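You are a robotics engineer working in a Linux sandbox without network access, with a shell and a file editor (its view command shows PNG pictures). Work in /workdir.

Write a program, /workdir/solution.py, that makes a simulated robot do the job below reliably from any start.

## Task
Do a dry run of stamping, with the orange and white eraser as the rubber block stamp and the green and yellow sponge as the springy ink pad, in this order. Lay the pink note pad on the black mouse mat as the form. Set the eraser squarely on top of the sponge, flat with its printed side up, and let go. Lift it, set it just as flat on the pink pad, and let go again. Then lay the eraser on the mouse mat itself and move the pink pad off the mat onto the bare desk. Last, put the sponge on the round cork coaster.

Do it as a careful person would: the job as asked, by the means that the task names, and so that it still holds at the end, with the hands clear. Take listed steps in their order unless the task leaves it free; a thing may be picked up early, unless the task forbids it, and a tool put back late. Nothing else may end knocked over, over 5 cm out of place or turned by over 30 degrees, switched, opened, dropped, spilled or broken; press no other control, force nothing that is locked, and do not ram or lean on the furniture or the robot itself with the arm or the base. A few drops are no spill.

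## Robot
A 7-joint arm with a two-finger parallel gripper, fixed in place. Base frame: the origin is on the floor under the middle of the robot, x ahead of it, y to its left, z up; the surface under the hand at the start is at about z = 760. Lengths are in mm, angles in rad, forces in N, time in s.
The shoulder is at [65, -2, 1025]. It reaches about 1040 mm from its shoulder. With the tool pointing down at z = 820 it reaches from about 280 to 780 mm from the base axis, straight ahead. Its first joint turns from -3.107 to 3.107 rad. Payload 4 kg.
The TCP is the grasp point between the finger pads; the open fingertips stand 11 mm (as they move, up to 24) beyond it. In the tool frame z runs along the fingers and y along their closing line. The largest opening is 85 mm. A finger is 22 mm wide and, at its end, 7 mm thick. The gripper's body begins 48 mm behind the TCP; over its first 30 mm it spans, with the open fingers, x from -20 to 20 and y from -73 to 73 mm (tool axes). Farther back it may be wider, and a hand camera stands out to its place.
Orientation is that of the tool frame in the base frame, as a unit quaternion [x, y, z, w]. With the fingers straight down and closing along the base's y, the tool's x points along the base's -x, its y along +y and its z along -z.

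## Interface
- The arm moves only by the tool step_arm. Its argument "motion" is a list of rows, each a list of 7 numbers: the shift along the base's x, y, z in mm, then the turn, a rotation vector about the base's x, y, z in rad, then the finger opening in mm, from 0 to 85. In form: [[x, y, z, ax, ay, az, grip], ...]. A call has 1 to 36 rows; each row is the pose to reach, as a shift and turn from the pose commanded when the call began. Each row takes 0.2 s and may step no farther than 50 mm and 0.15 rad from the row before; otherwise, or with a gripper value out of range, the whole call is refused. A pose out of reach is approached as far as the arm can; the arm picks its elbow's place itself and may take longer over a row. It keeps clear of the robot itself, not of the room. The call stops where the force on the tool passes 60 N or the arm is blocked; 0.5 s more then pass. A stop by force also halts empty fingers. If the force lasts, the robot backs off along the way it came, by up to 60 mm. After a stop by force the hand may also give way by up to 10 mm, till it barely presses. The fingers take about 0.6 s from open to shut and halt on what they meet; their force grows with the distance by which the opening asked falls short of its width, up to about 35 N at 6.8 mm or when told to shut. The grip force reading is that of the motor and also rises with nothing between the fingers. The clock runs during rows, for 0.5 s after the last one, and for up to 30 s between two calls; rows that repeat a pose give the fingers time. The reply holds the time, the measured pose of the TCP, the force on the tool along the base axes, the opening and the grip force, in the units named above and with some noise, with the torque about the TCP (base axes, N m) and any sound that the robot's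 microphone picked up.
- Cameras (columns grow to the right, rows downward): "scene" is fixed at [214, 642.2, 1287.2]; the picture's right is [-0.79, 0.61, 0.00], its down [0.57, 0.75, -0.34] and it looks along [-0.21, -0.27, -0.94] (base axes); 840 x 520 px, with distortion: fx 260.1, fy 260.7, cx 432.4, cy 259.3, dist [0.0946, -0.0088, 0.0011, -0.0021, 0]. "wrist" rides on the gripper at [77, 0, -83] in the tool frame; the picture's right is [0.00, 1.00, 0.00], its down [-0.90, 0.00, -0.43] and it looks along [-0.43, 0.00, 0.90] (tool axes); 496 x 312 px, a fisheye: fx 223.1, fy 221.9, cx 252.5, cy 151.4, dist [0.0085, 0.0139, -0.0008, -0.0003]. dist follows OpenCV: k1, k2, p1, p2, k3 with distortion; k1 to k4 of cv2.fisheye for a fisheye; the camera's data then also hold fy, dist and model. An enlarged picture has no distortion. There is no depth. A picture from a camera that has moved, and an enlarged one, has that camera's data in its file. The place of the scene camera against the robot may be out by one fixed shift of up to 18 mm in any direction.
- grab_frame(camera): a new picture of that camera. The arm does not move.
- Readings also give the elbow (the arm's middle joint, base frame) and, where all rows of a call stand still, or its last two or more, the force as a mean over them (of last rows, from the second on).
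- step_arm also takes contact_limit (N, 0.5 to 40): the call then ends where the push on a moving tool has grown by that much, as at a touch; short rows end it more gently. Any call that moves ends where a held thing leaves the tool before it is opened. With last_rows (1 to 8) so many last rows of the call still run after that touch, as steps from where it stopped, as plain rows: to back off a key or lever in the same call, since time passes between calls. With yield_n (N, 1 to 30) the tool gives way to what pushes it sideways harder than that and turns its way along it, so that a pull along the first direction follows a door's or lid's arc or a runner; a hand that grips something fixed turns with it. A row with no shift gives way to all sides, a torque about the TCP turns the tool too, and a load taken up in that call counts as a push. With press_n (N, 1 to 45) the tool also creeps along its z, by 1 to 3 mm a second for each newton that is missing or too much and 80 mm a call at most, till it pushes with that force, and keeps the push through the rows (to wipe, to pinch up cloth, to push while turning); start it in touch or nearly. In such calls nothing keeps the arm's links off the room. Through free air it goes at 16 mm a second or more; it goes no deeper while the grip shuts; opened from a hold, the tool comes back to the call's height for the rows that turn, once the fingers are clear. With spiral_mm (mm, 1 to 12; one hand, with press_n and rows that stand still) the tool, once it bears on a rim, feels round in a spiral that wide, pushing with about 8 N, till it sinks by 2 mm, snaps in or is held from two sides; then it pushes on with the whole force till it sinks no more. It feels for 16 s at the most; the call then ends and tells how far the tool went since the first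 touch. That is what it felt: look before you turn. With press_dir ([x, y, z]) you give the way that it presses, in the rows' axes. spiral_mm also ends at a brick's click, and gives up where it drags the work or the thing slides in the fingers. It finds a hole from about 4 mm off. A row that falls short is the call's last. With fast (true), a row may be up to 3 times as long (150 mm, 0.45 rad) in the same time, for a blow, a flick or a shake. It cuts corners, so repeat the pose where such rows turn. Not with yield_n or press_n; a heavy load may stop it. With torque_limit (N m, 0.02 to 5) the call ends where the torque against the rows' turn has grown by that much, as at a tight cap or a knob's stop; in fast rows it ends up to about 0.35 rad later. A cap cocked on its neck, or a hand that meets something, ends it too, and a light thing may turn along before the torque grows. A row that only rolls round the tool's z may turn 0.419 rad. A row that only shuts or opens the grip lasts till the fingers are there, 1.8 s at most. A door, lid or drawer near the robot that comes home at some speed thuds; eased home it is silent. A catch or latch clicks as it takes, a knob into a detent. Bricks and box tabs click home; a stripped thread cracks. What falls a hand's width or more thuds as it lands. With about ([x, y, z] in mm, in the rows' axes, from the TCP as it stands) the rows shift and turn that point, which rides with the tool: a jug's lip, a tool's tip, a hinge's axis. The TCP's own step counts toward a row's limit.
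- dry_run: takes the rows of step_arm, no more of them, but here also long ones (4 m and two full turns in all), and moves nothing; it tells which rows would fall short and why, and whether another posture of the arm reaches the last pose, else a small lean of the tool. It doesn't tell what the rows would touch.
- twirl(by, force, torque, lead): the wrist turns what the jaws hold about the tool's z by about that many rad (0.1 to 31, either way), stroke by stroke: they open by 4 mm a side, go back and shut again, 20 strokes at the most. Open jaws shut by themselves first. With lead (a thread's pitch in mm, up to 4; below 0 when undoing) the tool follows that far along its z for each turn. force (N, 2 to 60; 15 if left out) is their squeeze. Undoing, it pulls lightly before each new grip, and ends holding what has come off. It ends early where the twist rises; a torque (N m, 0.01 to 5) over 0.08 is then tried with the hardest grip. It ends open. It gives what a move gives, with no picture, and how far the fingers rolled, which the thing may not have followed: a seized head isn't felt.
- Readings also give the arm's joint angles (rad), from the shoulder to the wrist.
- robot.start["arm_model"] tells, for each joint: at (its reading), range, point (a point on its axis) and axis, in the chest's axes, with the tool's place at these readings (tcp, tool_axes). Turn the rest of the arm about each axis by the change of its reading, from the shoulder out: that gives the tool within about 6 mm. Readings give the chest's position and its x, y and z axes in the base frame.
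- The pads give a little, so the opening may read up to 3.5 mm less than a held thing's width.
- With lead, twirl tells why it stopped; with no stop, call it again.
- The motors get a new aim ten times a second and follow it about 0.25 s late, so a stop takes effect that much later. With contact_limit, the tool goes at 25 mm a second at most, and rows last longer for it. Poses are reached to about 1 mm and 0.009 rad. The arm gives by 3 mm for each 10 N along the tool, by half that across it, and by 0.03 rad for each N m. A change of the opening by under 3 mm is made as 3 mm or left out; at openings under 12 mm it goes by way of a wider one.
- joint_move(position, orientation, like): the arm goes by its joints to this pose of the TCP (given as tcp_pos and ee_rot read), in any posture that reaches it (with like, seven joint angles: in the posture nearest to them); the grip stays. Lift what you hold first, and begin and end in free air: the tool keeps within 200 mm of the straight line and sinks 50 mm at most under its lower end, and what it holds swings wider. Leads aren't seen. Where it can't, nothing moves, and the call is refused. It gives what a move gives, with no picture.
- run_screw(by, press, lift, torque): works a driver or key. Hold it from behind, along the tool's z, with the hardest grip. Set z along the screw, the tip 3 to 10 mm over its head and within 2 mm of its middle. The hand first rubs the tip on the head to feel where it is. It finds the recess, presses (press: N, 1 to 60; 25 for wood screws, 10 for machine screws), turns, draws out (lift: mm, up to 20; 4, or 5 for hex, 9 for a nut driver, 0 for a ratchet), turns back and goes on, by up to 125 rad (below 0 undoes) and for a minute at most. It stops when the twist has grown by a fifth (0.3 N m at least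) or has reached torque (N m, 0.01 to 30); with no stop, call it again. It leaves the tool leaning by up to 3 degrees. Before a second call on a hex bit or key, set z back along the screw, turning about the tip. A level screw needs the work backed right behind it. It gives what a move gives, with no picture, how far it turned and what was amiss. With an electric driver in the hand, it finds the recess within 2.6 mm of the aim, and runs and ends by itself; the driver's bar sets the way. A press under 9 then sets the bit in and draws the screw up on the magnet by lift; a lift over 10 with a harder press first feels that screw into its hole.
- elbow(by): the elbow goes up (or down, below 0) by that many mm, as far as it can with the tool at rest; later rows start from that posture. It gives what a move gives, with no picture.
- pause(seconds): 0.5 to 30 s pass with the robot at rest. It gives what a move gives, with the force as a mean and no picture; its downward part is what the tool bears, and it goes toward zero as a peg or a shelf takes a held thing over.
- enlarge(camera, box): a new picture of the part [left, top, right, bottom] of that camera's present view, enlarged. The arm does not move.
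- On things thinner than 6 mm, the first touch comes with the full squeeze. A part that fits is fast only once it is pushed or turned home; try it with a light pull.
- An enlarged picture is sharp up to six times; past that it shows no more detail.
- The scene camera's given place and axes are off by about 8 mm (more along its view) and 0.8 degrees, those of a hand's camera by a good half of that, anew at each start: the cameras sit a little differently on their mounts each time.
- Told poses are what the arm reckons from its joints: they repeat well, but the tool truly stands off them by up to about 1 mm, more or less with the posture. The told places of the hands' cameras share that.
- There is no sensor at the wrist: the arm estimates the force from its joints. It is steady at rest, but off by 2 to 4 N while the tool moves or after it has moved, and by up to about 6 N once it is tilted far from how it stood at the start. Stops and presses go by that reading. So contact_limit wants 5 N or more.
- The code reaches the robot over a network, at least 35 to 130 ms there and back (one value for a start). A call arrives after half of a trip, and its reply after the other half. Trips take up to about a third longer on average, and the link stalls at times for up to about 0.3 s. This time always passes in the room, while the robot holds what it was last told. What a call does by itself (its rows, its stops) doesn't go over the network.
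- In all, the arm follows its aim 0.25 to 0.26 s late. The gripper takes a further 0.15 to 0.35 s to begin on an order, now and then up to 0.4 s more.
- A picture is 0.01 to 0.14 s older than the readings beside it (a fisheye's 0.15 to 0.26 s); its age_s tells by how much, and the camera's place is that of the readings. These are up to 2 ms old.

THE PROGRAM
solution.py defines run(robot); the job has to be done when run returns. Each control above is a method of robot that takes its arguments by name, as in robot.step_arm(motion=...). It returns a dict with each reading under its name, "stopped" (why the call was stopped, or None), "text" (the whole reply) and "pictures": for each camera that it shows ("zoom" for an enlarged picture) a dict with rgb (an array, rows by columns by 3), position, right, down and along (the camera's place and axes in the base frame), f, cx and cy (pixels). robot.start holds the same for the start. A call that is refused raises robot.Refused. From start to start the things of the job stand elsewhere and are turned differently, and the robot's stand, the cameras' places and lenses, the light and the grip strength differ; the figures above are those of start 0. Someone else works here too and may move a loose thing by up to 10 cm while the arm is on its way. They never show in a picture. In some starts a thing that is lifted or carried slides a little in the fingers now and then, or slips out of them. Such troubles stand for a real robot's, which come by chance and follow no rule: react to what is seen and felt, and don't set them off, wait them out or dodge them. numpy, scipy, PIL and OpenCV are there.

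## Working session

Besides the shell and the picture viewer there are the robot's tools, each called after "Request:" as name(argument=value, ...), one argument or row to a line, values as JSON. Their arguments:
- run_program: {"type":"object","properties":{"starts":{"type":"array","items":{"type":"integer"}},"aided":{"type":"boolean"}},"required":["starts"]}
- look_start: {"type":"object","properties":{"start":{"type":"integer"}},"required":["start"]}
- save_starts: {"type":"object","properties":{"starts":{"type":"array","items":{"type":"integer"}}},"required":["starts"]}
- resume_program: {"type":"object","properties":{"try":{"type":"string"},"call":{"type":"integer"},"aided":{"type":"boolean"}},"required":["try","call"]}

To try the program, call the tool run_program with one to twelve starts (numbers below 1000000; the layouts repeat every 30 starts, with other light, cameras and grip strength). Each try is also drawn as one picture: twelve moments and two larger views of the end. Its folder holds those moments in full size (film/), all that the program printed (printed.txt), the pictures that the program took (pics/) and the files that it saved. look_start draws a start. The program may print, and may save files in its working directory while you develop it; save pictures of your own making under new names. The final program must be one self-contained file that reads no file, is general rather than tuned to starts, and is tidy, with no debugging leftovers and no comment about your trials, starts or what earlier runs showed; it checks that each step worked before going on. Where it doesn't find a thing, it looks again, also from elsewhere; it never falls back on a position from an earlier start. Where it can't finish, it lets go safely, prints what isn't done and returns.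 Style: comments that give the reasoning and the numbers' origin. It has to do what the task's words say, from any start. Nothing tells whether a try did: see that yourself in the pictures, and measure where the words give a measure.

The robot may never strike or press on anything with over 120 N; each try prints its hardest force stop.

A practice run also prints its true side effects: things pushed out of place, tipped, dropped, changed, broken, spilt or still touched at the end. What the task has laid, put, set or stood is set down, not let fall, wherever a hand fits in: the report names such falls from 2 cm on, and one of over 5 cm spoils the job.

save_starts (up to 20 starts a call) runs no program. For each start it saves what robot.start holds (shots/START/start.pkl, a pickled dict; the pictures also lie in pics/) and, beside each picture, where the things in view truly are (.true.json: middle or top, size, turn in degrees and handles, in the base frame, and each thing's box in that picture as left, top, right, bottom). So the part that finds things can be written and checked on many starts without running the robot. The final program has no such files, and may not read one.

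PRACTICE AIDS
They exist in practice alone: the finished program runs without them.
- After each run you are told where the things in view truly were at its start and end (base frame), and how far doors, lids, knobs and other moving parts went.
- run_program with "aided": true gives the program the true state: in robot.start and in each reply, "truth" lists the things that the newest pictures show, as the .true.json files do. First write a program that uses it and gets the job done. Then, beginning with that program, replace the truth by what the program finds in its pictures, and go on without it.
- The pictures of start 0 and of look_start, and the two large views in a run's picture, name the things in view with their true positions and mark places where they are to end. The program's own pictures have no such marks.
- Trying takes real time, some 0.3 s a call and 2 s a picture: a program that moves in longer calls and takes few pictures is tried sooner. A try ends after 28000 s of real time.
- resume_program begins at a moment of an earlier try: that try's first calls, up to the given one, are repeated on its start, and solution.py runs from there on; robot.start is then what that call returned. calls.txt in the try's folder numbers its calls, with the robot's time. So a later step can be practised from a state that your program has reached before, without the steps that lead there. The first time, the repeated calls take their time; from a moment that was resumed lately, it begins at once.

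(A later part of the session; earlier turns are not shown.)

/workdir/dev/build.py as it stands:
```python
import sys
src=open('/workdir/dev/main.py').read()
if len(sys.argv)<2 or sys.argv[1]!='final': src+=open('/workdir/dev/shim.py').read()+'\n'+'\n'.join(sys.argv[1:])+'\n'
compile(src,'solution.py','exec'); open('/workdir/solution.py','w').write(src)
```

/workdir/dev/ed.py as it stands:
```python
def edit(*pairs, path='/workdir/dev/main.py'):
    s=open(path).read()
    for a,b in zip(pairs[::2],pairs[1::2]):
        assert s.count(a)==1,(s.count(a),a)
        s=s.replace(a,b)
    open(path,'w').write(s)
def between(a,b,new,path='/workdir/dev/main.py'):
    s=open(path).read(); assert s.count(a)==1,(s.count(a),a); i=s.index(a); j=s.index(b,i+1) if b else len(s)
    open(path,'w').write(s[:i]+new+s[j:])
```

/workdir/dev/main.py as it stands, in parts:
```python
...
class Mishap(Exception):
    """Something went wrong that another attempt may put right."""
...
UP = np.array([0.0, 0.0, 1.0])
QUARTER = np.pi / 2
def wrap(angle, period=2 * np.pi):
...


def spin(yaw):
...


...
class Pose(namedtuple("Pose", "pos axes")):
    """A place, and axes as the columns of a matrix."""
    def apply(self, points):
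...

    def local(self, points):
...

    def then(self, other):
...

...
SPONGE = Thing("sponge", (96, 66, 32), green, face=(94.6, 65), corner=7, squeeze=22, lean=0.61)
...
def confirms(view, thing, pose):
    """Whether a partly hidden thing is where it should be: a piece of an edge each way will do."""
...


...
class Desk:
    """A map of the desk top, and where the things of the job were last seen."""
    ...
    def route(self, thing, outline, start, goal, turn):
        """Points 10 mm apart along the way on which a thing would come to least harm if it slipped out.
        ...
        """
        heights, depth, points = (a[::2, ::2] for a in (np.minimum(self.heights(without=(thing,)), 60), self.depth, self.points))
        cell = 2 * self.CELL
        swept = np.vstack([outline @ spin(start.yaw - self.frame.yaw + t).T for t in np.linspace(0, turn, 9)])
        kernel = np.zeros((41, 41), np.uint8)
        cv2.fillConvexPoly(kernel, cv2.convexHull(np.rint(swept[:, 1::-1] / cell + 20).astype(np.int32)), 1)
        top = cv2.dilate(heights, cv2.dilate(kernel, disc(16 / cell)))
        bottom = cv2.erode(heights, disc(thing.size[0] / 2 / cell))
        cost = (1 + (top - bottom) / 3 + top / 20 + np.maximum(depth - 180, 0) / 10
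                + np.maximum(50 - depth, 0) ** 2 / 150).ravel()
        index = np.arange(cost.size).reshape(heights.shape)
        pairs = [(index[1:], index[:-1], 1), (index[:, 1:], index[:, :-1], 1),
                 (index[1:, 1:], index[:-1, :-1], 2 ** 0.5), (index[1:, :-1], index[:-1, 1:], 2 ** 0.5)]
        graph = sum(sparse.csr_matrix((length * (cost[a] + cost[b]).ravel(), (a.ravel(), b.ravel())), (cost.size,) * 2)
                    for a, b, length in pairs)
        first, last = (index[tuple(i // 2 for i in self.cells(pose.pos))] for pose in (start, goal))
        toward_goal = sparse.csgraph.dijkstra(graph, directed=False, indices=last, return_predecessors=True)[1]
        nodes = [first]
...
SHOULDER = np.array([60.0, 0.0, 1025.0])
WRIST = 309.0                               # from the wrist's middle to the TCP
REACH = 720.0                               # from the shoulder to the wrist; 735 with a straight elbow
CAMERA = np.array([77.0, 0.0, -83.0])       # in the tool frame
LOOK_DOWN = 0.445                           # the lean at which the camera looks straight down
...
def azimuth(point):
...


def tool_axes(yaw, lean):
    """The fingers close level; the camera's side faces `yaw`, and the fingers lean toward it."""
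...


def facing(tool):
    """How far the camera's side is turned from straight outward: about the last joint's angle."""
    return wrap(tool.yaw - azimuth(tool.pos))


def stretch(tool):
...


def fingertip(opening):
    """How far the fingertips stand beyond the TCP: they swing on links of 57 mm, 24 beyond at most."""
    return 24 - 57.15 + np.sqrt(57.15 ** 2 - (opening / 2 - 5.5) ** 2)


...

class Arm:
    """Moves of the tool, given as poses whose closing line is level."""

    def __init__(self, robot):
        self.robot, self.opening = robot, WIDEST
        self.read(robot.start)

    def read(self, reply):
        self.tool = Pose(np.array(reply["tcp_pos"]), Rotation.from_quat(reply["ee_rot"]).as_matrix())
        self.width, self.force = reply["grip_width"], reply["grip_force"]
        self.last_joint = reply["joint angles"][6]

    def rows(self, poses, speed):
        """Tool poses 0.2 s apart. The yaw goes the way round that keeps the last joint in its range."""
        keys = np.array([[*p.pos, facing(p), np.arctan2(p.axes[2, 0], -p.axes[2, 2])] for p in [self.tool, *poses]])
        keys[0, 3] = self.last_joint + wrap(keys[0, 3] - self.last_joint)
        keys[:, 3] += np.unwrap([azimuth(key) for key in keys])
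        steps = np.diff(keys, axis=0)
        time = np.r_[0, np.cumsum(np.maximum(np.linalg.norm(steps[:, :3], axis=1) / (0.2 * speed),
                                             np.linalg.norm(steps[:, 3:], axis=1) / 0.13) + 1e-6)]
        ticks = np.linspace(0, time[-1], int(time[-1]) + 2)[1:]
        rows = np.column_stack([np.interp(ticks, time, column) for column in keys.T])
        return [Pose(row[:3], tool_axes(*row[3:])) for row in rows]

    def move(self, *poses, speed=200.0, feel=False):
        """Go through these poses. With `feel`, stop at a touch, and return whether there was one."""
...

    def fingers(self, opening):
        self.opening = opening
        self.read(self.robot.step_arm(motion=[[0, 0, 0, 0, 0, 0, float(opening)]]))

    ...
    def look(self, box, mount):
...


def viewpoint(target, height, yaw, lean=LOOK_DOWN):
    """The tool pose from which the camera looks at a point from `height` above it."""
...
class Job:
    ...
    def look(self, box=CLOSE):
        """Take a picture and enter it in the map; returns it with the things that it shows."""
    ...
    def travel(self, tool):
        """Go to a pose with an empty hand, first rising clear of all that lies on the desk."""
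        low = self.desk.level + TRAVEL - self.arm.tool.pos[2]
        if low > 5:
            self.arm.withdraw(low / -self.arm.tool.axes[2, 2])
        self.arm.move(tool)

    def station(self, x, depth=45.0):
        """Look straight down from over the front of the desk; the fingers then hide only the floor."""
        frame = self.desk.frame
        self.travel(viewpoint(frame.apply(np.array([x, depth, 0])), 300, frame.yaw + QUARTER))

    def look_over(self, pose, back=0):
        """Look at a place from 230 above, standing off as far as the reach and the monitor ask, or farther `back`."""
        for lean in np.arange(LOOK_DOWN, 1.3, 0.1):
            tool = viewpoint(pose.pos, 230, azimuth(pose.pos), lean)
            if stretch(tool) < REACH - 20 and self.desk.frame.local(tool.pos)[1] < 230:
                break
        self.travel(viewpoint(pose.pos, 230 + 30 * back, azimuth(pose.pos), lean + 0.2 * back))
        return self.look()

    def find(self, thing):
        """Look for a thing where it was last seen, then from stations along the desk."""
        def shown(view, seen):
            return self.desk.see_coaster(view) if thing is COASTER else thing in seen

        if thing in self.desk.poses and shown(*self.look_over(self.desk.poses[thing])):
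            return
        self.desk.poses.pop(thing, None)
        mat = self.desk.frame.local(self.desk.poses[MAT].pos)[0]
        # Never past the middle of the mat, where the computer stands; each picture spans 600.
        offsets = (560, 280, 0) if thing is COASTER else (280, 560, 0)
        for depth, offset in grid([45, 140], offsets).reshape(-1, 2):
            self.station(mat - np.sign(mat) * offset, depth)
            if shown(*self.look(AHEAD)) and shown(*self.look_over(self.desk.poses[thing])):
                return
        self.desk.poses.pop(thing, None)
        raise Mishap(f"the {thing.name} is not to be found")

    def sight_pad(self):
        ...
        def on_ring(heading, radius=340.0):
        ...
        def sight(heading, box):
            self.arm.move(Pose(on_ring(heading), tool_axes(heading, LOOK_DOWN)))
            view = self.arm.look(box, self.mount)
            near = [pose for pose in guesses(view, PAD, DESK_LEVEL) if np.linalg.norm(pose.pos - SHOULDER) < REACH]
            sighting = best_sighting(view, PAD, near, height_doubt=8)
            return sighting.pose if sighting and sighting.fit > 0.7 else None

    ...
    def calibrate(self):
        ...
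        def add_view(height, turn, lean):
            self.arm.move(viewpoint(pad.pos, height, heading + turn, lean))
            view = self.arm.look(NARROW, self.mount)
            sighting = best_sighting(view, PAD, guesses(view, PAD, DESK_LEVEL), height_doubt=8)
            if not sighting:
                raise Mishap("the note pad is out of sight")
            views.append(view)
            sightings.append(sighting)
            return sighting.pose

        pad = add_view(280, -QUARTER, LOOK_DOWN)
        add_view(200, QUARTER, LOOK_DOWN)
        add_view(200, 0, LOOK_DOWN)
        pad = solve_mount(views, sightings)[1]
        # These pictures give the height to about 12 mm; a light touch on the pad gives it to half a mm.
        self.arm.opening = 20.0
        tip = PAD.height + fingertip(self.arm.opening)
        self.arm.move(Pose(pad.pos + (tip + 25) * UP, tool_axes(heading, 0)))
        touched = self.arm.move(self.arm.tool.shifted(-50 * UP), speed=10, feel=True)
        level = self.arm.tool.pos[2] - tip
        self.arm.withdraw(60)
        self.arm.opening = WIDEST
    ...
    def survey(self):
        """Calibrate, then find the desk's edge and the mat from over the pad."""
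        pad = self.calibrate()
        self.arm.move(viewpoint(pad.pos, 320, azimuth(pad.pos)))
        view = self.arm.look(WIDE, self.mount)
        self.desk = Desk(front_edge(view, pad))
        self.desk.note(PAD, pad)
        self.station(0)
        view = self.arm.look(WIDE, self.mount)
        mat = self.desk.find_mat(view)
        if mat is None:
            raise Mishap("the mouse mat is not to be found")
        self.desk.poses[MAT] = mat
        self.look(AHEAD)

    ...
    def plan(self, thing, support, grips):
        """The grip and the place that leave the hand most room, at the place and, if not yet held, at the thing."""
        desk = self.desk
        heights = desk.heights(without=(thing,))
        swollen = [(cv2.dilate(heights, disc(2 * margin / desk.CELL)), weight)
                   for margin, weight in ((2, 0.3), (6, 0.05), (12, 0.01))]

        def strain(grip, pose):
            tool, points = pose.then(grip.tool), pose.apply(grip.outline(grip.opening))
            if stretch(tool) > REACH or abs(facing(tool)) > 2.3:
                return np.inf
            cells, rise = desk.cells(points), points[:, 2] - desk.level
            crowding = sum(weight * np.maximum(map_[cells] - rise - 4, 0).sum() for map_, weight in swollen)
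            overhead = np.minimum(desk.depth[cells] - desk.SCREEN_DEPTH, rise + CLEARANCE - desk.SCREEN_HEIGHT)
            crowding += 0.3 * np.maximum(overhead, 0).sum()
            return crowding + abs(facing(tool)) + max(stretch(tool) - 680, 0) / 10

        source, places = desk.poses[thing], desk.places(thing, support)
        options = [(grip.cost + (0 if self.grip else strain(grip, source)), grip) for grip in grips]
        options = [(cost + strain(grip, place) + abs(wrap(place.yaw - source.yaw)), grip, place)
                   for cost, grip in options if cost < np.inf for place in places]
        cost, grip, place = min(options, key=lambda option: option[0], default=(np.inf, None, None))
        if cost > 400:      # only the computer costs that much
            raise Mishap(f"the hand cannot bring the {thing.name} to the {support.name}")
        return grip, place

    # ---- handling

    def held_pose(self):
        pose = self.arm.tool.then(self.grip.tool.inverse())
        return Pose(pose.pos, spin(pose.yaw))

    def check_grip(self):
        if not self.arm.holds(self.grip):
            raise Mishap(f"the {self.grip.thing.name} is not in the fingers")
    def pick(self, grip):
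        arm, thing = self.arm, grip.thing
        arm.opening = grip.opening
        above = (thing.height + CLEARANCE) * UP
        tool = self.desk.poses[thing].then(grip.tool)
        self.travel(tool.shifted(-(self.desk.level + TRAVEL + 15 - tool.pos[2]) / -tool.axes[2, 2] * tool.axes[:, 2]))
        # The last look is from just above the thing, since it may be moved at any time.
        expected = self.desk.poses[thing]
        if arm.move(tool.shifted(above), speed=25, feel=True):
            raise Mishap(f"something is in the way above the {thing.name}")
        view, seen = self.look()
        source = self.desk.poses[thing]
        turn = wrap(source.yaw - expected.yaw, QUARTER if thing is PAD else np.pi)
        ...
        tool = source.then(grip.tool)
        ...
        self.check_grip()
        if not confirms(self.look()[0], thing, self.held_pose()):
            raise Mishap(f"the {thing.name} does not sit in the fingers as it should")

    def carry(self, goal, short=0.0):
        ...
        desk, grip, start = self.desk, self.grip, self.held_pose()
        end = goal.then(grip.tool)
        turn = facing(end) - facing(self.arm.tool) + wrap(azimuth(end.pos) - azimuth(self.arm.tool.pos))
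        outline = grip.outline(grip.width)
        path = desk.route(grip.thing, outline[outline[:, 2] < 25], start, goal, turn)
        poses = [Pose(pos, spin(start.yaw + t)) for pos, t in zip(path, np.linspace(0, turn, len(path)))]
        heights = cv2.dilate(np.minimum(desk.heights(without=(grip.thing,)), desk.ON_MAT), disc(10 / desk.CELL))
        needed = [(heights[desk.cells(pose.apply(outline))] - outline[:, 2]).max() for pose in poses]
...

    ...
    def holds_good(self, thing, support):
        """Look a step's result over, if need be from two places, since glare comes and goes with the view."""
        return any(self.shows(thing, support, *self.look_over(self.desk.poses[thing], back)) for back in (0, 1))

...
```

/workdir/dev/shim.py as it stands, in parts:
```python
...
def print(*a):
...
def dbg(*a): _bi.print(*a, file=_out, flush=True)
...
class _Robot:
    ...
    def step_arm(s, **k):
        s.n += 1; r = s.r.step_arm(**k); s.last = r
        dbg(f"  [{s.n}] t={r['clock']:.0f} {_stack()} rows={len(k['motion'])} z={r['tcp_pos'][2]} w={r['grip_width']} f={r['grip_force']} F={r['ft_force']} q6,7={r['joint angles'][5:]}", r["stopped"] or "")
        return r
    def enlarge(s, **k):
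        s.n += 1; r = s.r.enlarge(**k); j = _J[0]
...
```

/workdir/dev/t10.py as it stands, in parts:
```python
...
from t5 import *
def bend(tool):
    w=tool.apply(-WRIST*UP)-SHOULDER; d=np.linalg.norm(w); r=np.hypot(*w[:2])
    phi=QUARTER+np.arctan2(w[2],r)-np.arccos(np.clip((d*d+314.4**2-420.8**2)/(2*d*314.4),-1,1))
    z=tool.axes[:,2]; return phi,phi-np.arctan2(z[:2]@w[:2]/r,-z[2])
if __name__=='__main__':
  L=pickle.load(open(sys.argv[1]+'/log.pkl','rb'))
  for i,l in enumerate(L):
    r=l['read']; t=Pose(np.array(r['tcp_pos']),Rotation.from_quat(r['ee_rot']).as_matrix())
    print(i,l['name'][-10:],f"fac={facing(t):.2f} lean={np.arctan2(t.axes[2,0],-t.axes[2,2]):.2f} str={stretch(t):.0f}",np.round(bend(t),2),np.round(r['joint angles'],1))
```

View /workdir/dev/v.png

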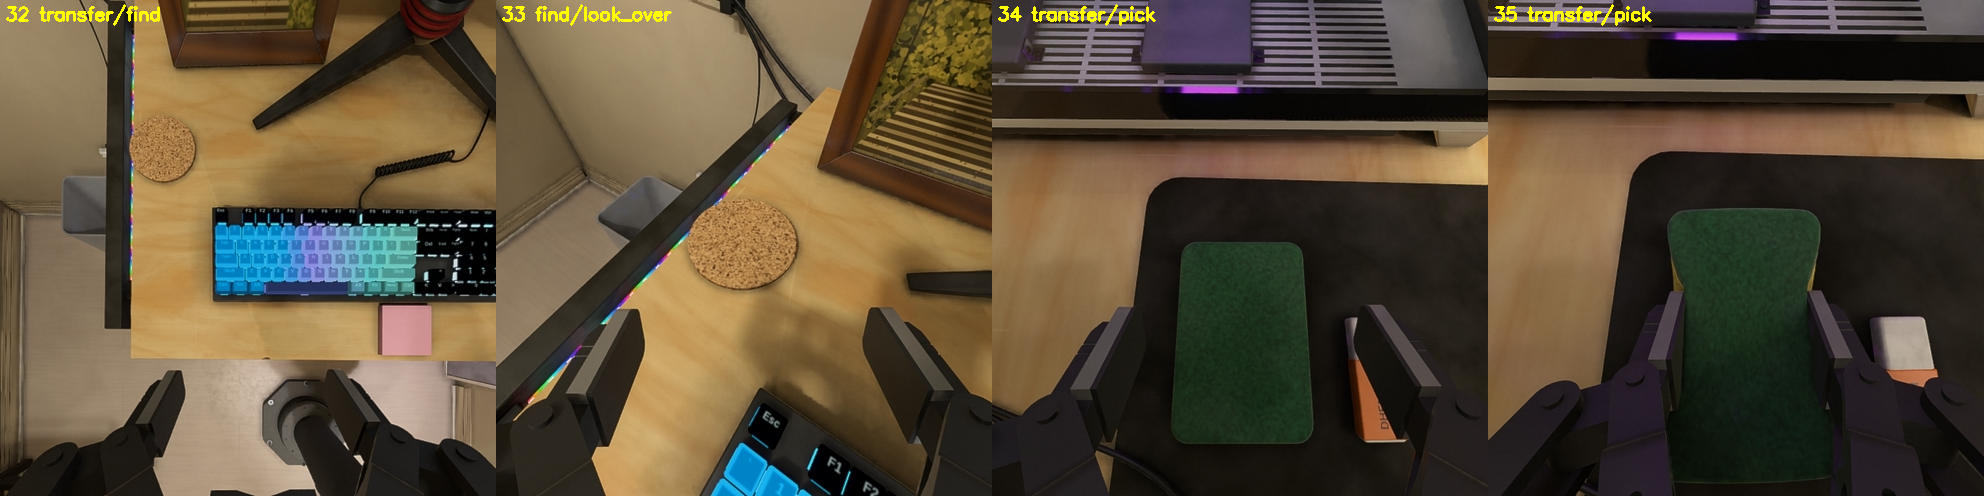

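```bash
cd /workdir && cat > /tmp/e.py <<'EOF'
import sys; sys.path.insert(0,'/workdir/dev')
from ed import *
edit('''WRIST = 309.0                               # from the wrist's middle to the TCP
''','''UPPER_ARM, FOREARM = 421.0, 314.0
WRIST = 309.0                               # from the wrist's middle to the TCP
''','''def fingertip(opening):''','''def bend(tool):
    """How far the wrist is bent down from the forearm's line, and how far aside, with the elbow up.

    It must not be straightened and bent back up: the last joints would wind themselves to their limits.
    """
    wrist, length = tool.apply(-WRIST * UP), stretch(tool)
    cosine = (length ** 2 + FOREARM ** 2 - UPPER_ARM ** 2) / (2 * length * FOREARM)
    forearm = np.arccos((SHOULDER - wrist)[2] / length) - np.arccos(min(cosine, 1))     # from straight down
    out, aside, up = tool.axes[:, 2] @ spin(azimuth(wrist))
    return forearm - np.arctan2(out, -up), np.arcsin(aside)


def eased(tool, least=0.3):
    """The pose with as much less lean as it takes to keep the wrist bent down."""
    while bend(tool)[0] < least and lean_of(tool) > 0.02:
        tool = Pose(tool.pos, tool_axes(tool.yaw, lean_of(tool) - 0.02))
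    return tool


def fingertip(opening):''','''def facing(tool):''','''def lean_of(tool):
    return np.arctan2(tool.axes[2, 0], -tool.axes[2, 2])


def facing(tool):''','''np.arctan2(p.axes[2, 0], -p.axes[2, 2])] for p in''','''lean_of(p)] for p in''',
'''        self.last_joint = reply["joint angles"][6]
''','''        joints = reply["joint angles"]
        self.swivel, self.roll = joints[2], joints[4] + joints[6]       # of the elbow, and of the hand
''','''self.last_joint + wrap(keys[0, 3] - self.last_joint)''','''self.roll + wrap(keys[0, 3] - self.roll)''',
'''    def fingers(self, opening):''','''    def glide(self, tool):
        """Go to a pose through free air with an empty hand, wrist bent and elbow up."""
        if abs(self.swivel) > 0.6:
            self.read(self.robot.elbow(by=200))
        least = min(0.3, bend(self.tool)[0], bend(tool)[0])
        self.move(*[eased(row, least) for row in self.rows([tool], 200)[:-1]], tool)

    def fingers(self, opening):''',
'''        self.arm.move(tool)

    def station''','''        self.arm.glide(tool)

    def station''',
'''        self.travel(viewpoint(frame.apply(np.array([x, depth, 0])), 300, frame.yaw + QUARTER))''','''        self.travel(eased(viewpoint(frame.apply(np.array([x, depth, 0])), 300, frame.yaw + QUARTER)))''',
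'''            self.arm.move(Pose(on_ring(heading), tool_axes(heading, LOOK_DOWN)))''','''            self.arm.glide(Pose(on_ring(heading), tool_axes(heading, LOOK_DOWN)))''',
'''            self.arm.move(viewpoint(pad.pos, height, heading + turn, lean))''','''            self.arm.glide(viewpoint(pad.pos, height, heading + turn, lean))''',
'''        add_view(200, 0, LOOK_DOWN)
''','''        add_view(220, 0, 0.2)
''','''        self.arm.move(viewpoint(pad.pos, 320, azimuth(pad.pos)))''','''        self.arm.glide(eased(viewpoint(pad.pos, 320, azimuth(pad.pos))))''',
'''        if not confirms(self.look()[0], thing, self.held_pose()):''','''        # The squashed sponge has no straight edges to check.
        if thing is not SPONGE and not confirms(self.look()[0], thing, self.held_pose()):''',
'''        cost = (1 + (top - bottom) / 3 + top / 20 + np.maximum(depth - 180, 0) / 10
''','''        cost = (1 + (top - bottom) / 3 + top / 20 + 15 * (top > 40) + np.maximum(depth - 180, 0) / 10
''','''            if stretch(tool) > REACH or abs(facing(tool)) > 2.3:''','''            if stretch(tool) > REACH or abs(facing(tool)) > 2.3 or bend(tool)[0] < 0.15:''')
between('    def look_over','    def find(self','''    def look_over(self, pose, back=0.0):
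        """Look at a place from 230 above, standing `back`, and farther if the reach or the monitor ask it."""
        heading = azimuth(pose.pos)
        for back in np.arange(back, 400, 10):
            tool = eased(viewpoint(pose.pos - back * spin(heading)[:, 0], 230, heading))
            if stretch(tool) < REACH - 20 and self.desk.frame.local(tool.pos)[1] < Desk.SCREEN_DEPTH - 100:
                break
        self.travel(tool)
        return self.look()

''')
edit("for back in (0, 1))","for back in (0, 70))")
between('''        source, places = desk.poses[thing]''','''    # ---- handling''','''        def keeps_wrist_bent(grip, place):
            on_the_way = [bend(pose.then(grip.tool)) for pose in turning(path, source, swing(grip, source, place))]
            return all(np.hypot(max(down, 0), aside) > 0.15 for down, aside in on_the_way)

        source, places = desk.poses[thing], desk.places(thing, support)
        path = desk.route(thing, thing.sole, source, places[0], 0)
        options = [(grip.cost + (0 if self.grip else strain(grip, source)), grip) for grip in grips]
        options = [(cost + strain(grip, place) + abs(wrap(place.yaw - source.yaw)), grip, place)
                   for cost, grip in options if cost < np.inf for place in places]
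        for cost, grip, place in sorted(options, key=lambda option: option[0]):
            if cost < 400 and keeps_wrist_bent(grip, place):        # only computer and monitor cost that much
                return grip, place
        raise Mishap(f"the hand cannot bring the {thing.name} to the {support.name}")

''')
edit('''        end = goal.then(grip.tool)
        turn = facing(end) - facing(self.arm.tool) + wrap(azimuth(end.pos) - azimuth(self.arm.tool.pos))
        outline = grip.outline(grip.width)
        path = desk.route(grip.thing, outline[outline[:, 2] < 25], start, goal, turn)
        poses = [Pose(pos, spin(start.yaw + t)) for pos, t in zip(path, np.linspace(0, turn, len(path)))]
''','''        turn, outline = swing(grip, start, goal), grip.outline(grip.width)
        poses = turning(desk.route(grip.thing, outline[outline[:, 2] < 25], start, goal, turn), start, turn)
''','''class Arm:''','''def swing(grip, start, goal):
    """The turn that takes a held thing from one pose to another within the last joint's range."""
    first, last = start.then(grip.tool), goal.then(grip.tool)
    return facing(last) - facing(first) + wrap(azimuth(last.pos) - azimuth(first.pos))


def turning(path, start, turn):
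    """Level poses along a path, turning evenly."""
    return [Pose(pos, spin(start.yaw + part)) for pos, part in zip(path, np.linspace(0, turn, len(path)))]


class Arm:''')
edit('''    def enlarge(s, **k):''','''    def elbow(s, **k):
        s.n += 1; t = s.last['clock']; q = s.last['joint angles']; r = s.r.elbow(**k); s.last = r
        dbg(f"  [{s.n}] ELBOW dt={r['clock']-t:.1f} {np.round(q,1)} -> {np.round(r['joint angles'],1)}", r["stopped"] or ""); return r
    def enlarge(s, **k):''','''q6,7={r['joint angles'][5:]}''','''q6,7={np.round(r['joint angles'][2:],1).tolist()}''',path='/workdir/dev/shim.py')
EOF
python3 /tmp/e.py && python3 dev/build.py && cat > dev/sm.py <<'EOF'
"""summary of runs: prints, joint extremes, coaster errors"""
import sys,glob,re,numpy as np
for d in sorted(sum([glob.glob(a) for a in sys.argv[1:]],[])):
    s=open(d+'/out.txt').read()
    q=np.array([eval(x) for x in re.findall(r'q6,7=(\[[^]]*\])',s)])
    print(d[5:],'q3',q[:,0].min(),q[:,0].max(),'q5',q[:,2].min(),q[:,2].max(),'q6min',q[:,3].min(),'q7',q[1:,4].min(),q[1:,4].max(),'elbows',s.count('ELBOW'))
    last=None
    for l in s.splitlines():
        m=re.search(r'plan \S+ (.*?)->(.*?) width=(\S+) lean=(\S+) toolyaw=(\S+).*stretch=(\d+)',l)
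        if m and m.groups()[:4]!=last: last=m.groups()[:4]; print('   ',m[1][:6],'>',m[2][:6],*m.groups()[2:],end=';')
        if 'PRINT' in l: print('\n      ',l[6:90])
EOF
```

```text
(no output)
```

Request:
run_program(
  starts=[20,22,5,13],
  aided=true,
)

```text
start 20: the program ran to its end; ended at 272 s after 149 calls; force stops 0; side effects: none; picture: runs/012_start20/film.png
truly, at the start (base frame, mm): sticky notes middle [350.0, 350.0, 765.0], turned -45.0 degrees; mouse mat middle [611.0, 268.0, 761.0], turned -46.0 degrees; eraser middle [193.0, 514.0, 766.0], turned -43.0 degrees; sponge middle [700.0, 276.0, 779.0]; plywood desk top [601.0, 460.0, 760.0], turned -45.0 degrees; coaster middle [226.0, 866.0, 763.0], turned 48.0 degrees; computer mouse middle [533.0, 294.0, 783.0], turned -45.0 degrees; right mouse button middle [565.0, 309.0, 789.0], slid to -0.0 (shut 0.0, open 1.0); scroll wheel middle [553.0, 319.0, 786.0], turned to -0.0 degrees (shut 0.0, open 360.0); left mouse button middle [542.0, 329.0, 789.0], slid to -0.0 (shut 0.0, open 1.0); number pad enter key middle [440.0, 366.0, 786.0], slid to -0.0 (shut 0.0, open 4.0); number pad dot key middle [420.0, 372.0, 785.0], slid to -0.0 (shut 0.0, open 4.0); number pad three key middle [433.0, 386.0, 786.0], slid to -0.0 (shut 0.0, open 4.0); number pad plus key middle [467.0, 393.0, 788.0], slid to -0.0 (shut 0.0, open 4.0); number pad six key middle [446.0, 399.0, 787.0], slid to -0.0 (shut 0.0, open 4.0); number pad zero key middle [399.0, 392.0, 785.0], slid to -0.0 (shut 0.0, open 4.0)
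truly, at the end (base frame, mm): sticky notes middle [354.0, 348.0, 765.0], turned 45.0 degrees; mouse mat middle [611.0, 268.0, 761.0], turned -46.0 degrees; eraser middle [633.0, 243.0, 769.0], turned -44.0 degrees; sponge middle [229.0, 866.0, 782.0]; plywood desk top [601.0, 460.0, 760.0], turned -45.0 degrees; coaster middle [226.0, 865.0, 763.0], turned 48.0 degrees; right mouse button middle [565.0, 309.0, 789.0], slid to -0.0 (shut 0.0, open 1.0); scroll wheel middle [553.0, 319.0, 786.0], turned to -0.0 degrees (shut 0.0, open 360.0); computer mouse middle [533.0, 294.0, 783.0], turned -45.0 degrees; left mouse button middle [542.0, 329.0, 789.0], slid to -0.0 (shut 0.0, open 1.0); forward thumb button middle [517.0, 323.0, 784.0], slid to -0.0 (shut 0.0, open 1.0); number pad enter key middle [440.0, 366.0, 786.0], slid to -0.0 (shut 0.0, open 4.0); number pad plus key middle [467.0, 393.0, 788.0], slid to -0.0 (shut 0.0, open 4.0); number pad minus key middle [487.0, 413.0, 790.0], slid to -0.0 (shut 0.0, open 4.0); lock key middle [504.0, 430.0, 791.0], slid to -0.0 (shut 0.0, open 4.0); number pad three key middle [433.0, 386.0, 786.0], slid to -0.0 (shut 0.0, open 4.0)
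truly, parts that move: right mouse button slides from 0 (shut) to 1 (open) mm: -0 at the start, -0 to -0 on the way, -0 at the end; scroll wheel turns from 0 (shut) to 360 (open) degrees: -0 at the start, -0 to -0 on the way, -0 at the end; left mouse button slides from 0 (shut) to 1 (open) mm: -0 at the start, -0 to -0 on the way, -0 at the end; number pad enter key slides from 0 (shut) to 4 (open) mm: -0 at the start, -0 to -0 on the way, -0 at the end; number pad dot key slides from 0 (shut) to 4 (open) mm: -0 at the start, -0 to -0 on the way, -0 at the end; number pad three key slides from 0 (shut) to 4 (open) mm: -0 at the start, -0 to -0 on the way, -0 at the end; number pad plus key slides from 0 (shut) to 4 (open) mm: -0 at the start, -0 to -0 on the way, -0 at the end; number pad six key slides from 0 (shut) to 4 (open) mm: -0 at the start, -0 to -0 on the way, -0 at the end
Mishap: the note pad is no longer where it was
Mishap: stopped in row 9: the held thing left the tool; the commanded pose is now the measured one
Done.

start 22: the program ran to its end; ended at 233 s after 129 calls; force stops 0; side effects: none; picture: runs/012_start22/film.png
truly, at the start (base frame, mm): sticky notes middle [445.0, 50.0, 765.0], turned -90.0 degrees; mouse mat middle [571.0, -193.0, 761.0], turned -91.0 degrees; eraser middle [428.0, 311.0, 766.0], turned 34.0 degrees; sponge middle [640.0, -250.0, 779.0]; plywood desk top [700.0, -50.0, 760.0], turned -90.0 degrees; coaster middle [478.0, 510.0, 763.0], turned -96.0 degrees; fn key middle [508.0, 190.0, 785.0], slid to -0.0 (shut 0.0, open 4.0); second alt key middle [508.0, 214.0, 785.0], slid to -0.0 (shut 0.0, open 4.0); menu key middle [509.0, 166.0, 785.0], slid to -0.0 (shut 0.0, open 4.0);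 second ctrl key middle [509.0, 142.0, 785.0], slid to -0.0 (shut 0.0, open 4.0); slash key middle [527.0, 192.0, 786.0], slid to -0.0 (shut 0.0, open 4.0); dot key middle [527.0, 211.0, 786.0], slid to -0.0 (shut 0.0, open 4.0); comma key middle [527.0, 231.0, 786.0], slid to -0.0 (shut 0.0, open 4.0); second shift key middle [528.0, 157.0, 786.0], slid to -0.0 (shut 0.0, open 4.0); left key middle [509.0, 116.0, 785.0], slid to -0.0 (shut 0.0, open 4.0); m key middle [527.0, 250.0, 786.0], slid to -0.0 (shut 0.0, open 4.0)
truly, at the end (base frame, mm): sticky notes middle [449.0, 142.0, 765.0], turned -90.0 degrees; mouse mat middle [572.0, -193.0, 761.0], turned -91.0 degrees; eraser middle [569.0, -267.0, 769.0], turned -90.0 degrees; sponge middle [481.0, 508.0, 782.0]; plywood desk top [700.0, -50.0, 760.0], turned -90.0 degrees; coaster middle [478.0, 510.0, 763.0], turned -96.0 degrees; right mouse button middle [568.0, -131.0, 789.0], slid to -0.0 (shut 0.0, open 1.0); scroll wheel middle [567.0, -116.0, 786.0], turned to -0.0 degrees (shut 0.0, open 360.0); computer mouse middle [535.0, -119.0, 783.0], turned -90.0 degrees; left mouse button middle [566.0, -101.0, 789.0], slid to -0.0 (shut 0.0, open 1.0); computer glass door middle [699.0, -381.0, 996.0], turned to 0.0 degrees (shut 0.0, open 48.0); monitor power button middle [765.0, -134.0, 945.0], slid to -0.0 (shut 0.0, open 2.0); number pad plus key middle [558.0, -3.0, 788.0], slid to -0.0 (shut 0.0, open 4.0); number pad enter key middle [520.0, -3.0, 786.0], slid to -0.0 (shut 0.0, open 4.0); number pad minus key middle [586.0, -2.0, 790.0], slid to -0.0 (shut 0.0, open 4.0); lock key middle [610.0, -2.0, 791.0], slid to -0.0 (shut 0.0, open 4.0)
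truly, parts that move: fn key slides from 0 (shut) to 4 (open) mm: -0 at the start, -0 to -0 on the way, -0 at the end; second alt key slides from 0 (shut) to 4 (open) mm: -0 at the start, -0 to -0 on the way, -0 at the end; menu key slides from 0 (shut) to 4 (open) mm: -0 at the start, -0 to -0 on the way, -0 at the end; second ctrl key slides from 0 (shut) to 4 (open) mm: -0 at the start, -0 to -0 on the way, -0 at the end; slash key slides from 0 (shut) to 4 (open) mm: -0 at the start, -0 to -0 on the way, -0 at the end; dot key slides from 0 (shut) to 4 (open) mm: -0 at the start, -0 to -0 on the way, -0 at the end; comma key slides from 0 (shut) to 4 (open) mm: -0 at the start, -0 to -0 on the way, -0 at the end; second shift key slides from 0 (shut) to 4 (open) mm: -0 at the start, -0 to -0 on the way, -0 at the end
Done.

start 5: the program ran to its end; ended at 258 s after 152 calls; force stops 0; side effects: none; picture: runs/012_start5/film.png
truly, at the start (base frame, mm): sticky notes middle [385.0, 244.0, 765.0], turned -45.0 degrees; mouse mat middle [646.0, 162.0, 761.0], turned -46.0 degrees; eraser middle [282.0, 323.0, 766.0], turned -158.0 degrees; sponge middle [735.0, 170.0, 779.0]; plywood desk top [636.0, 354.0, 760.0], turned -45.0 degrees; coaster middle [216.0, 716.0, 763.0], turned -136.0 degrees; number pad five key middle [468.0, 307.0, 787.0], slid to -0.0 (shut 0.0, open 4.0); number pad four key middle [455.0, 320.0, 787.0], slid to -0.0 (shut 0.0, open 4.0); number pad eight key middle [482.0, 320.0, 788.0], slid to -0.0 (shut 0.0, open 4.0); number pad two key middle [455.0, 293.0, 786.0], slid to -0.0 (shut 0.0, open 4.0); number pad seven key middle [468.0, 334.0, 788.0], slid to -0.0 (shut 0.0, open 4.0); number pad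 one key middle [441.0, 306.0, 786.0], slid to -0.0 (shut 0.0, open 4.0); number pad six key middle [482.0, 293.0, 787.0], slid to -0.0 (shut 0.0, open 4.0); number pad nine key middle [495.0, 307.0, 788.0], slid to -0.0 (shut 0.0, open 4.0); number pad three key middle [469.0, 280.0, 786.0], slid to -0.0 (shut 0.0, open 4.0); number pad zero key middle [435.0, 286.0, 785.0], slid to -0.0 (shut 0.0, open 4.0)
truly, at the end (base frame, mm): sticky notes middle [389.0, 244.0, 765.0], turned -44.0 degrees; mouse mat middle [646.0, 162.0, 761.0], turned -46.0 degrees; eraser middle [669.0, 132.0, 769.0], turned 135.0 degrees; sponge middle [223.0, 716.0, 782.0]; plywood desk top [636.0, 354.0, 760.0], turned -45.0 degrees; coaster middle [216.0, 716.0, 763.0], turned -136.0 degrees; right mouse button middle [600.0, 203.0, 789.0], slid to -0.0 (shut 0.0, open 1.0); computer mouse middle [568.0, 188.0, 783.0], turned -45.0 degrees; left mouse button middle [577.0, 223.0, 789.0], slid to -0.0 (shut 0.0, open 1.0); number pad plus key middle [502.0, 287.0, 788.0], slid to -0.0 (shut 0.0, open 4.0); number pad enter key middle [475.0, 260.0, 786.0], slid to -0.0 (shut 0.0, open 4.0); number pad minus key middle [522.0, 307.0, 790.0], slid to -0.0 (shut 0.0, open 4.0); lock key middle [539.0, 324.0, 791.0], slid to -0.0 (shut 0.0, open 4.0); number pad six key middle [482.0, 293.0, 787.0], slid to -0.0 (shut 0.0, open 4.0); number pad three key middle [469.0, 280.0, 786.0], slid to -0.0 (shut 0.0, open 4.0); number pad nine key middle [495.0, 307.0, 788.0], slid to -0.0 (shut 0.0, open 4.0)
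truly, parts that move: number pad five key slides from 0 (shut) to 4 (open) mm: -0 at the start, -0 to -0 on the way, -0 at the end; number pad four key slides from 0 (shut) to 4 (open) mm: -0 at the start, -0 to -0 on the way, -0 at the end; number pad eight key slides from 0 (shut) to 4 (open) mm: -0 at the start, -0 to -0 on the way, -0 at the end; number pad two key slides from 0 (shut) to 4 (open) mm: -0 at the start, -0 to -0 on the way, -0 at the end; number pad seven key slides from 0 (shut) to 4 (open) mm: -0 at the start, -0 to -0 on the way, -0 at the end; number pad one key slides from 0 (shut) to 4 (open) mm: -0 at the start, -0 to -0 on the way, -0 at the end; number pad six key slides from 0 (shut) to 4 (open) mm: -0 at the start, -0 to -0 on the way, -0 at the end; number pad nine key slides from 0 (shut) to 4 (open) mm: -0 at the start, -0 to -0 on the way, -0 at the end
Mishap: the eraser is no longer where it was
Mishap: stopped in row 8: the held thing left the tool; the commanded pose is now the measured one
Done.

start 13: the program ran to its end; ended at 252 s after 143 calls; force stops 0; side effects: none; picture: runs/012_start13/film.png
truly, at the start (base frame, mm): sticky notes middle [350.0, 350.0, 765.0], turned -45.0 degrees; mouse mat middle [611.0, 268.0, 761.0], turned -46.0 degrees; eraser middle [189.0, 487.0, 766.0], turned 158.0 degrees; sponge middle [700.0, 276.0, 779.0]; plywood desk top [601.0, 460.0, 760.0], turned -45.0 degrees; coaster middle [242.0, 856.0, 763.0], turned -35.0 degrees; computer mouse middle [533.0, 294.0, 783.0], turned -45.0 degrees; computer glass door middle [834.0, 225.0, 996.0], turned to 0.0 degrees (shut 0.0, open 48.0); right mouse button middle [565.0, 309.0, 789.0], slid to -0.0 (shut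 0.0, open 1.0); scroll wheel middle [553.0, 319.0, 786.0], turned to -0.0 degrees (shut 0.0, open 360.0); left mouse button middle [542.0, 329.0, 789.0], slid to -0.0 (shut 0.0, open 1.0); intake fan middle [866.0, 4.0, 865.0], turned to -0.0 degrees (shut 0.0, open 360.0); number pad enter key middle [440.0, 366.0, 786.0], slid to -0.0 (shut 0.0, open 4.0); number pad dot key middle [420.0, 372.0, 785.0], slid to -0.0 (shut 0.0, open 4.0); number pad plus key middle [467.0, 393.0, 788.0], slid to -0.0 (shut 0.0, open 4.0); number pad three key middle [433.0, 386.0, 786.0], slid to -0.0 (shut 0.0, open 4.0)
truly, at the end (base frame, mm): sticky notes middle [352.0, 350.0, 765.0], turned -44.0 degrees; mouse mat middle [611.0, 268.0, 761.0], turned -46.0 degrees; eraser middle [633.0, 240.0, 769.0], turned 136.0 degrees; sponge middle [240.0, 860.0, 782.0]; plywood desk top [601.0, 460.0, 760.0], turned -45.0 degrees; coaster middle [242.0, 856.0, 763.0], turned -35.0 degrees; right mouse button middle [565.0, 309.0, 789.0], slid to -0.0 (shut 0.0, open 1.0); scroll wheel middle [553.0, 319.0, 786.0], turned to -0.0 degrees (shut 0.0, open 360.0); computer mouse middle [533.0, 294.0, 783.0], turned -45.0 degrees; left mouse button middle [542.0, 329.0, 789.0], slid to -0.0 (shut 0.0, open 1.0); number pad plus key middle [467.0, 393.0, 788.0], slid to -0.0 (shut 0.0, open 4.0); number pad enter key middle [440.0, 366.0, 786.0], slid to -0.0 (shut 0.0, open 4.0); number pad minus key middle [487.0, 413.0, 790.0], slid to -0.0 (shut 0.0, open 4.0); lock key middle [504.0, 430.0, 791.0], slid to -0.0 (shut 0.0, open 4.0); number pad six key middle [446.0, 399.0, 787.0], slid to -0.0 (shut 0.0, open 4.0); number pad three key middle [433.0, 386.0, 786.0], slid to -0.0 (shut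 0.0, open 4.0)
truly, parts that move: computer glass door turns from 0 (shut) to 48 (open) degrees: 0 at the start, 0 to 0 on the way, 0 at the end; right mouse button slides from 0 (shut) to 1 (open) mm: -0 at the start, -0 to -0 on the way, -0 at the end; scroll wheel turns from 0 (shut) to 360 (open) degrees: -0 at the start, -0 to -0 on the way, -0 at the end; left mouse button slides from 0 (shut) to 1 (open) mm: -0 at the start, -0 to -0 on the way, -0 at the end; intake fan turns from 0 (shut) to 360 (open) degrees: -0 at the start, -0 to -0 on the way, -0 at the end; number pad enter key slides from 0 (shut) to 4 (open) mm: -0 at the start, -0 to -0 on the way, -0 at the end; number pad dot key slides from 0 (shut) to 4 (open) mm: -0 at the start, -0 to -0 on the way, -0 at the end; number pad plus key slides from 0 (shut) to 4 (open) mm: -0 at the start, -0 to -0 on the way, -0 at the end
Mishap: the hand cannot bring the eraser to the sponge
Mishap: the hand cannot bring the eraser to the sponge
Done.
```

```bash
cd /workdir && python3 dev/sm.py 'runs/012*'; grep -h ELBOW runs/012*/out.txt | head -12; grep -h "coaster True" runs/012*/out.txt | cut -c1-90
```

```text
012_start13 q3 -1.2 0.7 q5 -0.6 0.9 q6min 0.3 q7 -2.0 1.3 elbows 5
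    note p > mouse  76.0 0.00 90 552;
       Mishap: the hand cannot bring the eraser to the sponge

       Mishap: the hand cannot bring the eraser to the sponge
    eraser > sponge 22.0 0.25 -1 677;    eraser > note p 22.0 0.25 0 523;    eraser > mouse  22.0 0.00 0 624;    note p > bare d 76.0 0.00 90 459;    sponge > coaste 66.0 0.90 90 682;
       Done.
012_start20 q3 -1.4 0.6 q5 -0.5 0.8 q6min 0.2 q7 -2.4 1.9 elbows 5
    note p > mouse  76.0 0.00 90 554;    eraser > sponge 22.0 0.00 177 704;    eraser > note p 22.0 0.25 0 524;    eraser > mouse  22.0 0.00 0 625;    note p > bare d 76.0 0.00 90 459;
       Mishap: the note pad is no longer where it was

       Mishap: stopped in row 9: the held thing left the tool; the commanded pose is now th
    note p > bare d 76.0 0.25 90 381;    sponge > coaste 66.0 0.75 105 678;
       Done.
012_start22 q3 -1.5 1.0 q5 -0.8 0.9 q6min 0.3 q7 -2.5 2.1 elbows 4
    note p > mouse  76.0 0.00 90 491;    eraser > sponge 62.0 0.45 88 511;    eraser > note p 22.0 0.00 90 494;    eraser > mouse  22.0 0.00 -180 578;    note p > bare d 76.0 0.00 90 417;    sponge > coaste 66.0 0.61 90 561;
       Done.
012_start5 q3 -1.5 0.8 q5 -0.7 0.9 q6min 0.2 q7 -2.4 1.5 elbows 3
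    note p > mouse  76.0 0.00 90 564;    eraser > sponge 22.0 0.00 178 702;
       Mishap: the eraser is no longer where it was
    eraser > sponge 22.0 0.25 -0 665;    eraser > note p 22.0 0.25 -0 521;
       Mishap: stopped in row 8: the held thing left the tool; the commanded pose is now th
    eraser > note p 22.0 0.00 0 567;    eraser > mouse  22.0 0.00 0 626;    note p > bare d 76.0 0.00 90 413;    sponge > coaste 66.0 0.61 90 587;
       Done.
  [2] ELBOW dt=1.2 [-0.8  0.3 -1.1  1.8  0.2  1.2  2.8] -> [-0.7  0.2 -0.9  1.8  0.2  1.2  2.8] 
  [7] ELBOW dt=1.2 [-0.3 -0.3 -0.8  2.2 -0.5  0.8  0.6] -> [-0.1 -0.2 -0.7  2.2 -0.4  0.7  0.5] 
  [12] ELBOW dt=2.9 [-0.1  1.  -1.2  1.6  0.6  1.1  1.3] -> [ 0.4  0.7 -0.2  1.6 -0.3  1.   2.1] 
  [88] ELBOW dt=2.7 [-0.3  0.3 -0.6  2.  -0.1  0.5  0.6] -> [-0.1  0.3 -0.3  2.  -0.3  0.5  0.8] 
  [139] ELBOW dt=2.7 [ 1.1  1.1 -0.8  0.9  0.9  1.  -0.4] -> [ 1.3  1.  -0.3  0.9  0.3  0.8 -0.2] 
  [2] ELBOW dt=1.6 [-0.5  0.2 -1.   1.8  0.2  1.2  2.6] -> [-0.3  0.2 -0.6  1.8  0.1  1.2  2.7] 
  [7] ELBOW dt=1.6 [-0.1 -0.2 -0.8  2.2 -0.4  0.7  0.4] -> [ 0.2 -0.2 -0.5  2.2 -0.2  0.7  0.3] 
  [10] ELBOW dt=1.7 [ 0.9  0.6 -0.6  1.6  0.7  1.4 -2.4] -> [ 1.1  0.6 -0.2  1.6  0.6  1.3 -2.2] 
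  [13] ELBOW dt=3.3 [-0.1  1.2 -1.4  1.7  0.8  1.2  1.1] -> [ 0.3  0.7 -0.3  1.7 -0.3  0.9  2. ] 
  [77] ELBOW dt=2.4 [-0.4  0.3 -0.7  2.  -0.   0.5  0.6] -> [-0.2  0.3 -0.4  2.  -0.2  0.5  0.8] 
  [2] ELBOW dt=0.9 [-0.1  0.2 -0.7  1.8  0.1  1.2  2.5] -> [-0.1  0.2 -0.7  1.8  0.1  1.2  2.5] 
  [11] ELBOW dt=3.0 [-1.   1.3 -1.5  1.9  0.9  1.2  1. ] -> [-0.7  0.7 -0.7  1.9 -0.   0.8  1.9] 
      coaster True [-434.  322.    0.] yaw=0 err=[-12.4  -4.4  -0.1] tilt=0
      coaster True [-432.  332.    0.] yaw=0 err=[-4.   1.4 -0.1] tilt=0
      coaster True [-432.  332.    0.] yaw=0 err=[-4.   1.4 -0.1] tilt=0
      coaster True [-432.  332.    0.] yaw=0 err=[-4.   1.4 -0.1] tilt=0
      coaster True [-432.  332.    0.] yaw=0 err=[-4.   1.4 -0.1] tilt=0
      coaster True [-442.  326.    0.] yaw=0 err=[ 4.3 -4.8  0.2] tilt=0
      coaster True [-444.  326.    0.] yaw=0 err=[ 2.8 -3.4  0.2] tilt=0
      coaster True [-446.  326.    0.] yaw=0 err=[ 1.4 -2.1  0.2] tilt=0
      coaster True [-446.  326.    0.] yaw=0 err=[ 1.4 -1.1  0.2] tilt=0
      coaster True [-446.  326.    0.] yaw=0 err=[ 1.4 -1.1  0.2] tilt=0
      coaster True [-448.   80.    0.] yaw=0 err=[  5.6 -13.2  -0. ] tilt=0
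      coaster True [-458.   76.    0.] yaw=0 err=[ 1.6 -3.2 -0. ] tilt=0
      coaster True [-458.   76.    0.] yaw=0 err=[ 1.6 -3.2 -0. ] tilt=0
      coaster True [-458.   76.    0.] yaw=0 err=[ 1.6 -3.2 -0. ] tilt=0
      coaster True [-458.   76.    0.] yaw=0 err=[ 1.6 -3.2 -0. ] tilt=0
      coaster True [-440.  258.    0.] yaw=0 err=[  4.8 -11.5   0.5] tilt=0
      coaster True [-446.  266.    0.] yaw=0 err=[ 6.1 -1.6  0.5] tilt=0
      coaster True [-446.  266.    0.] yaw=0 err=[ 6.1 -1.6  0.5] tilt=0
      coaster True [-446.  266.    0.] yaw=0 err=[ 6.1 -1.6  0.5] tilt=0
      coaster True [-446.  266.    0.] yaw=0 err=[ 6.1 -1.6  0.5] tilt=0
```

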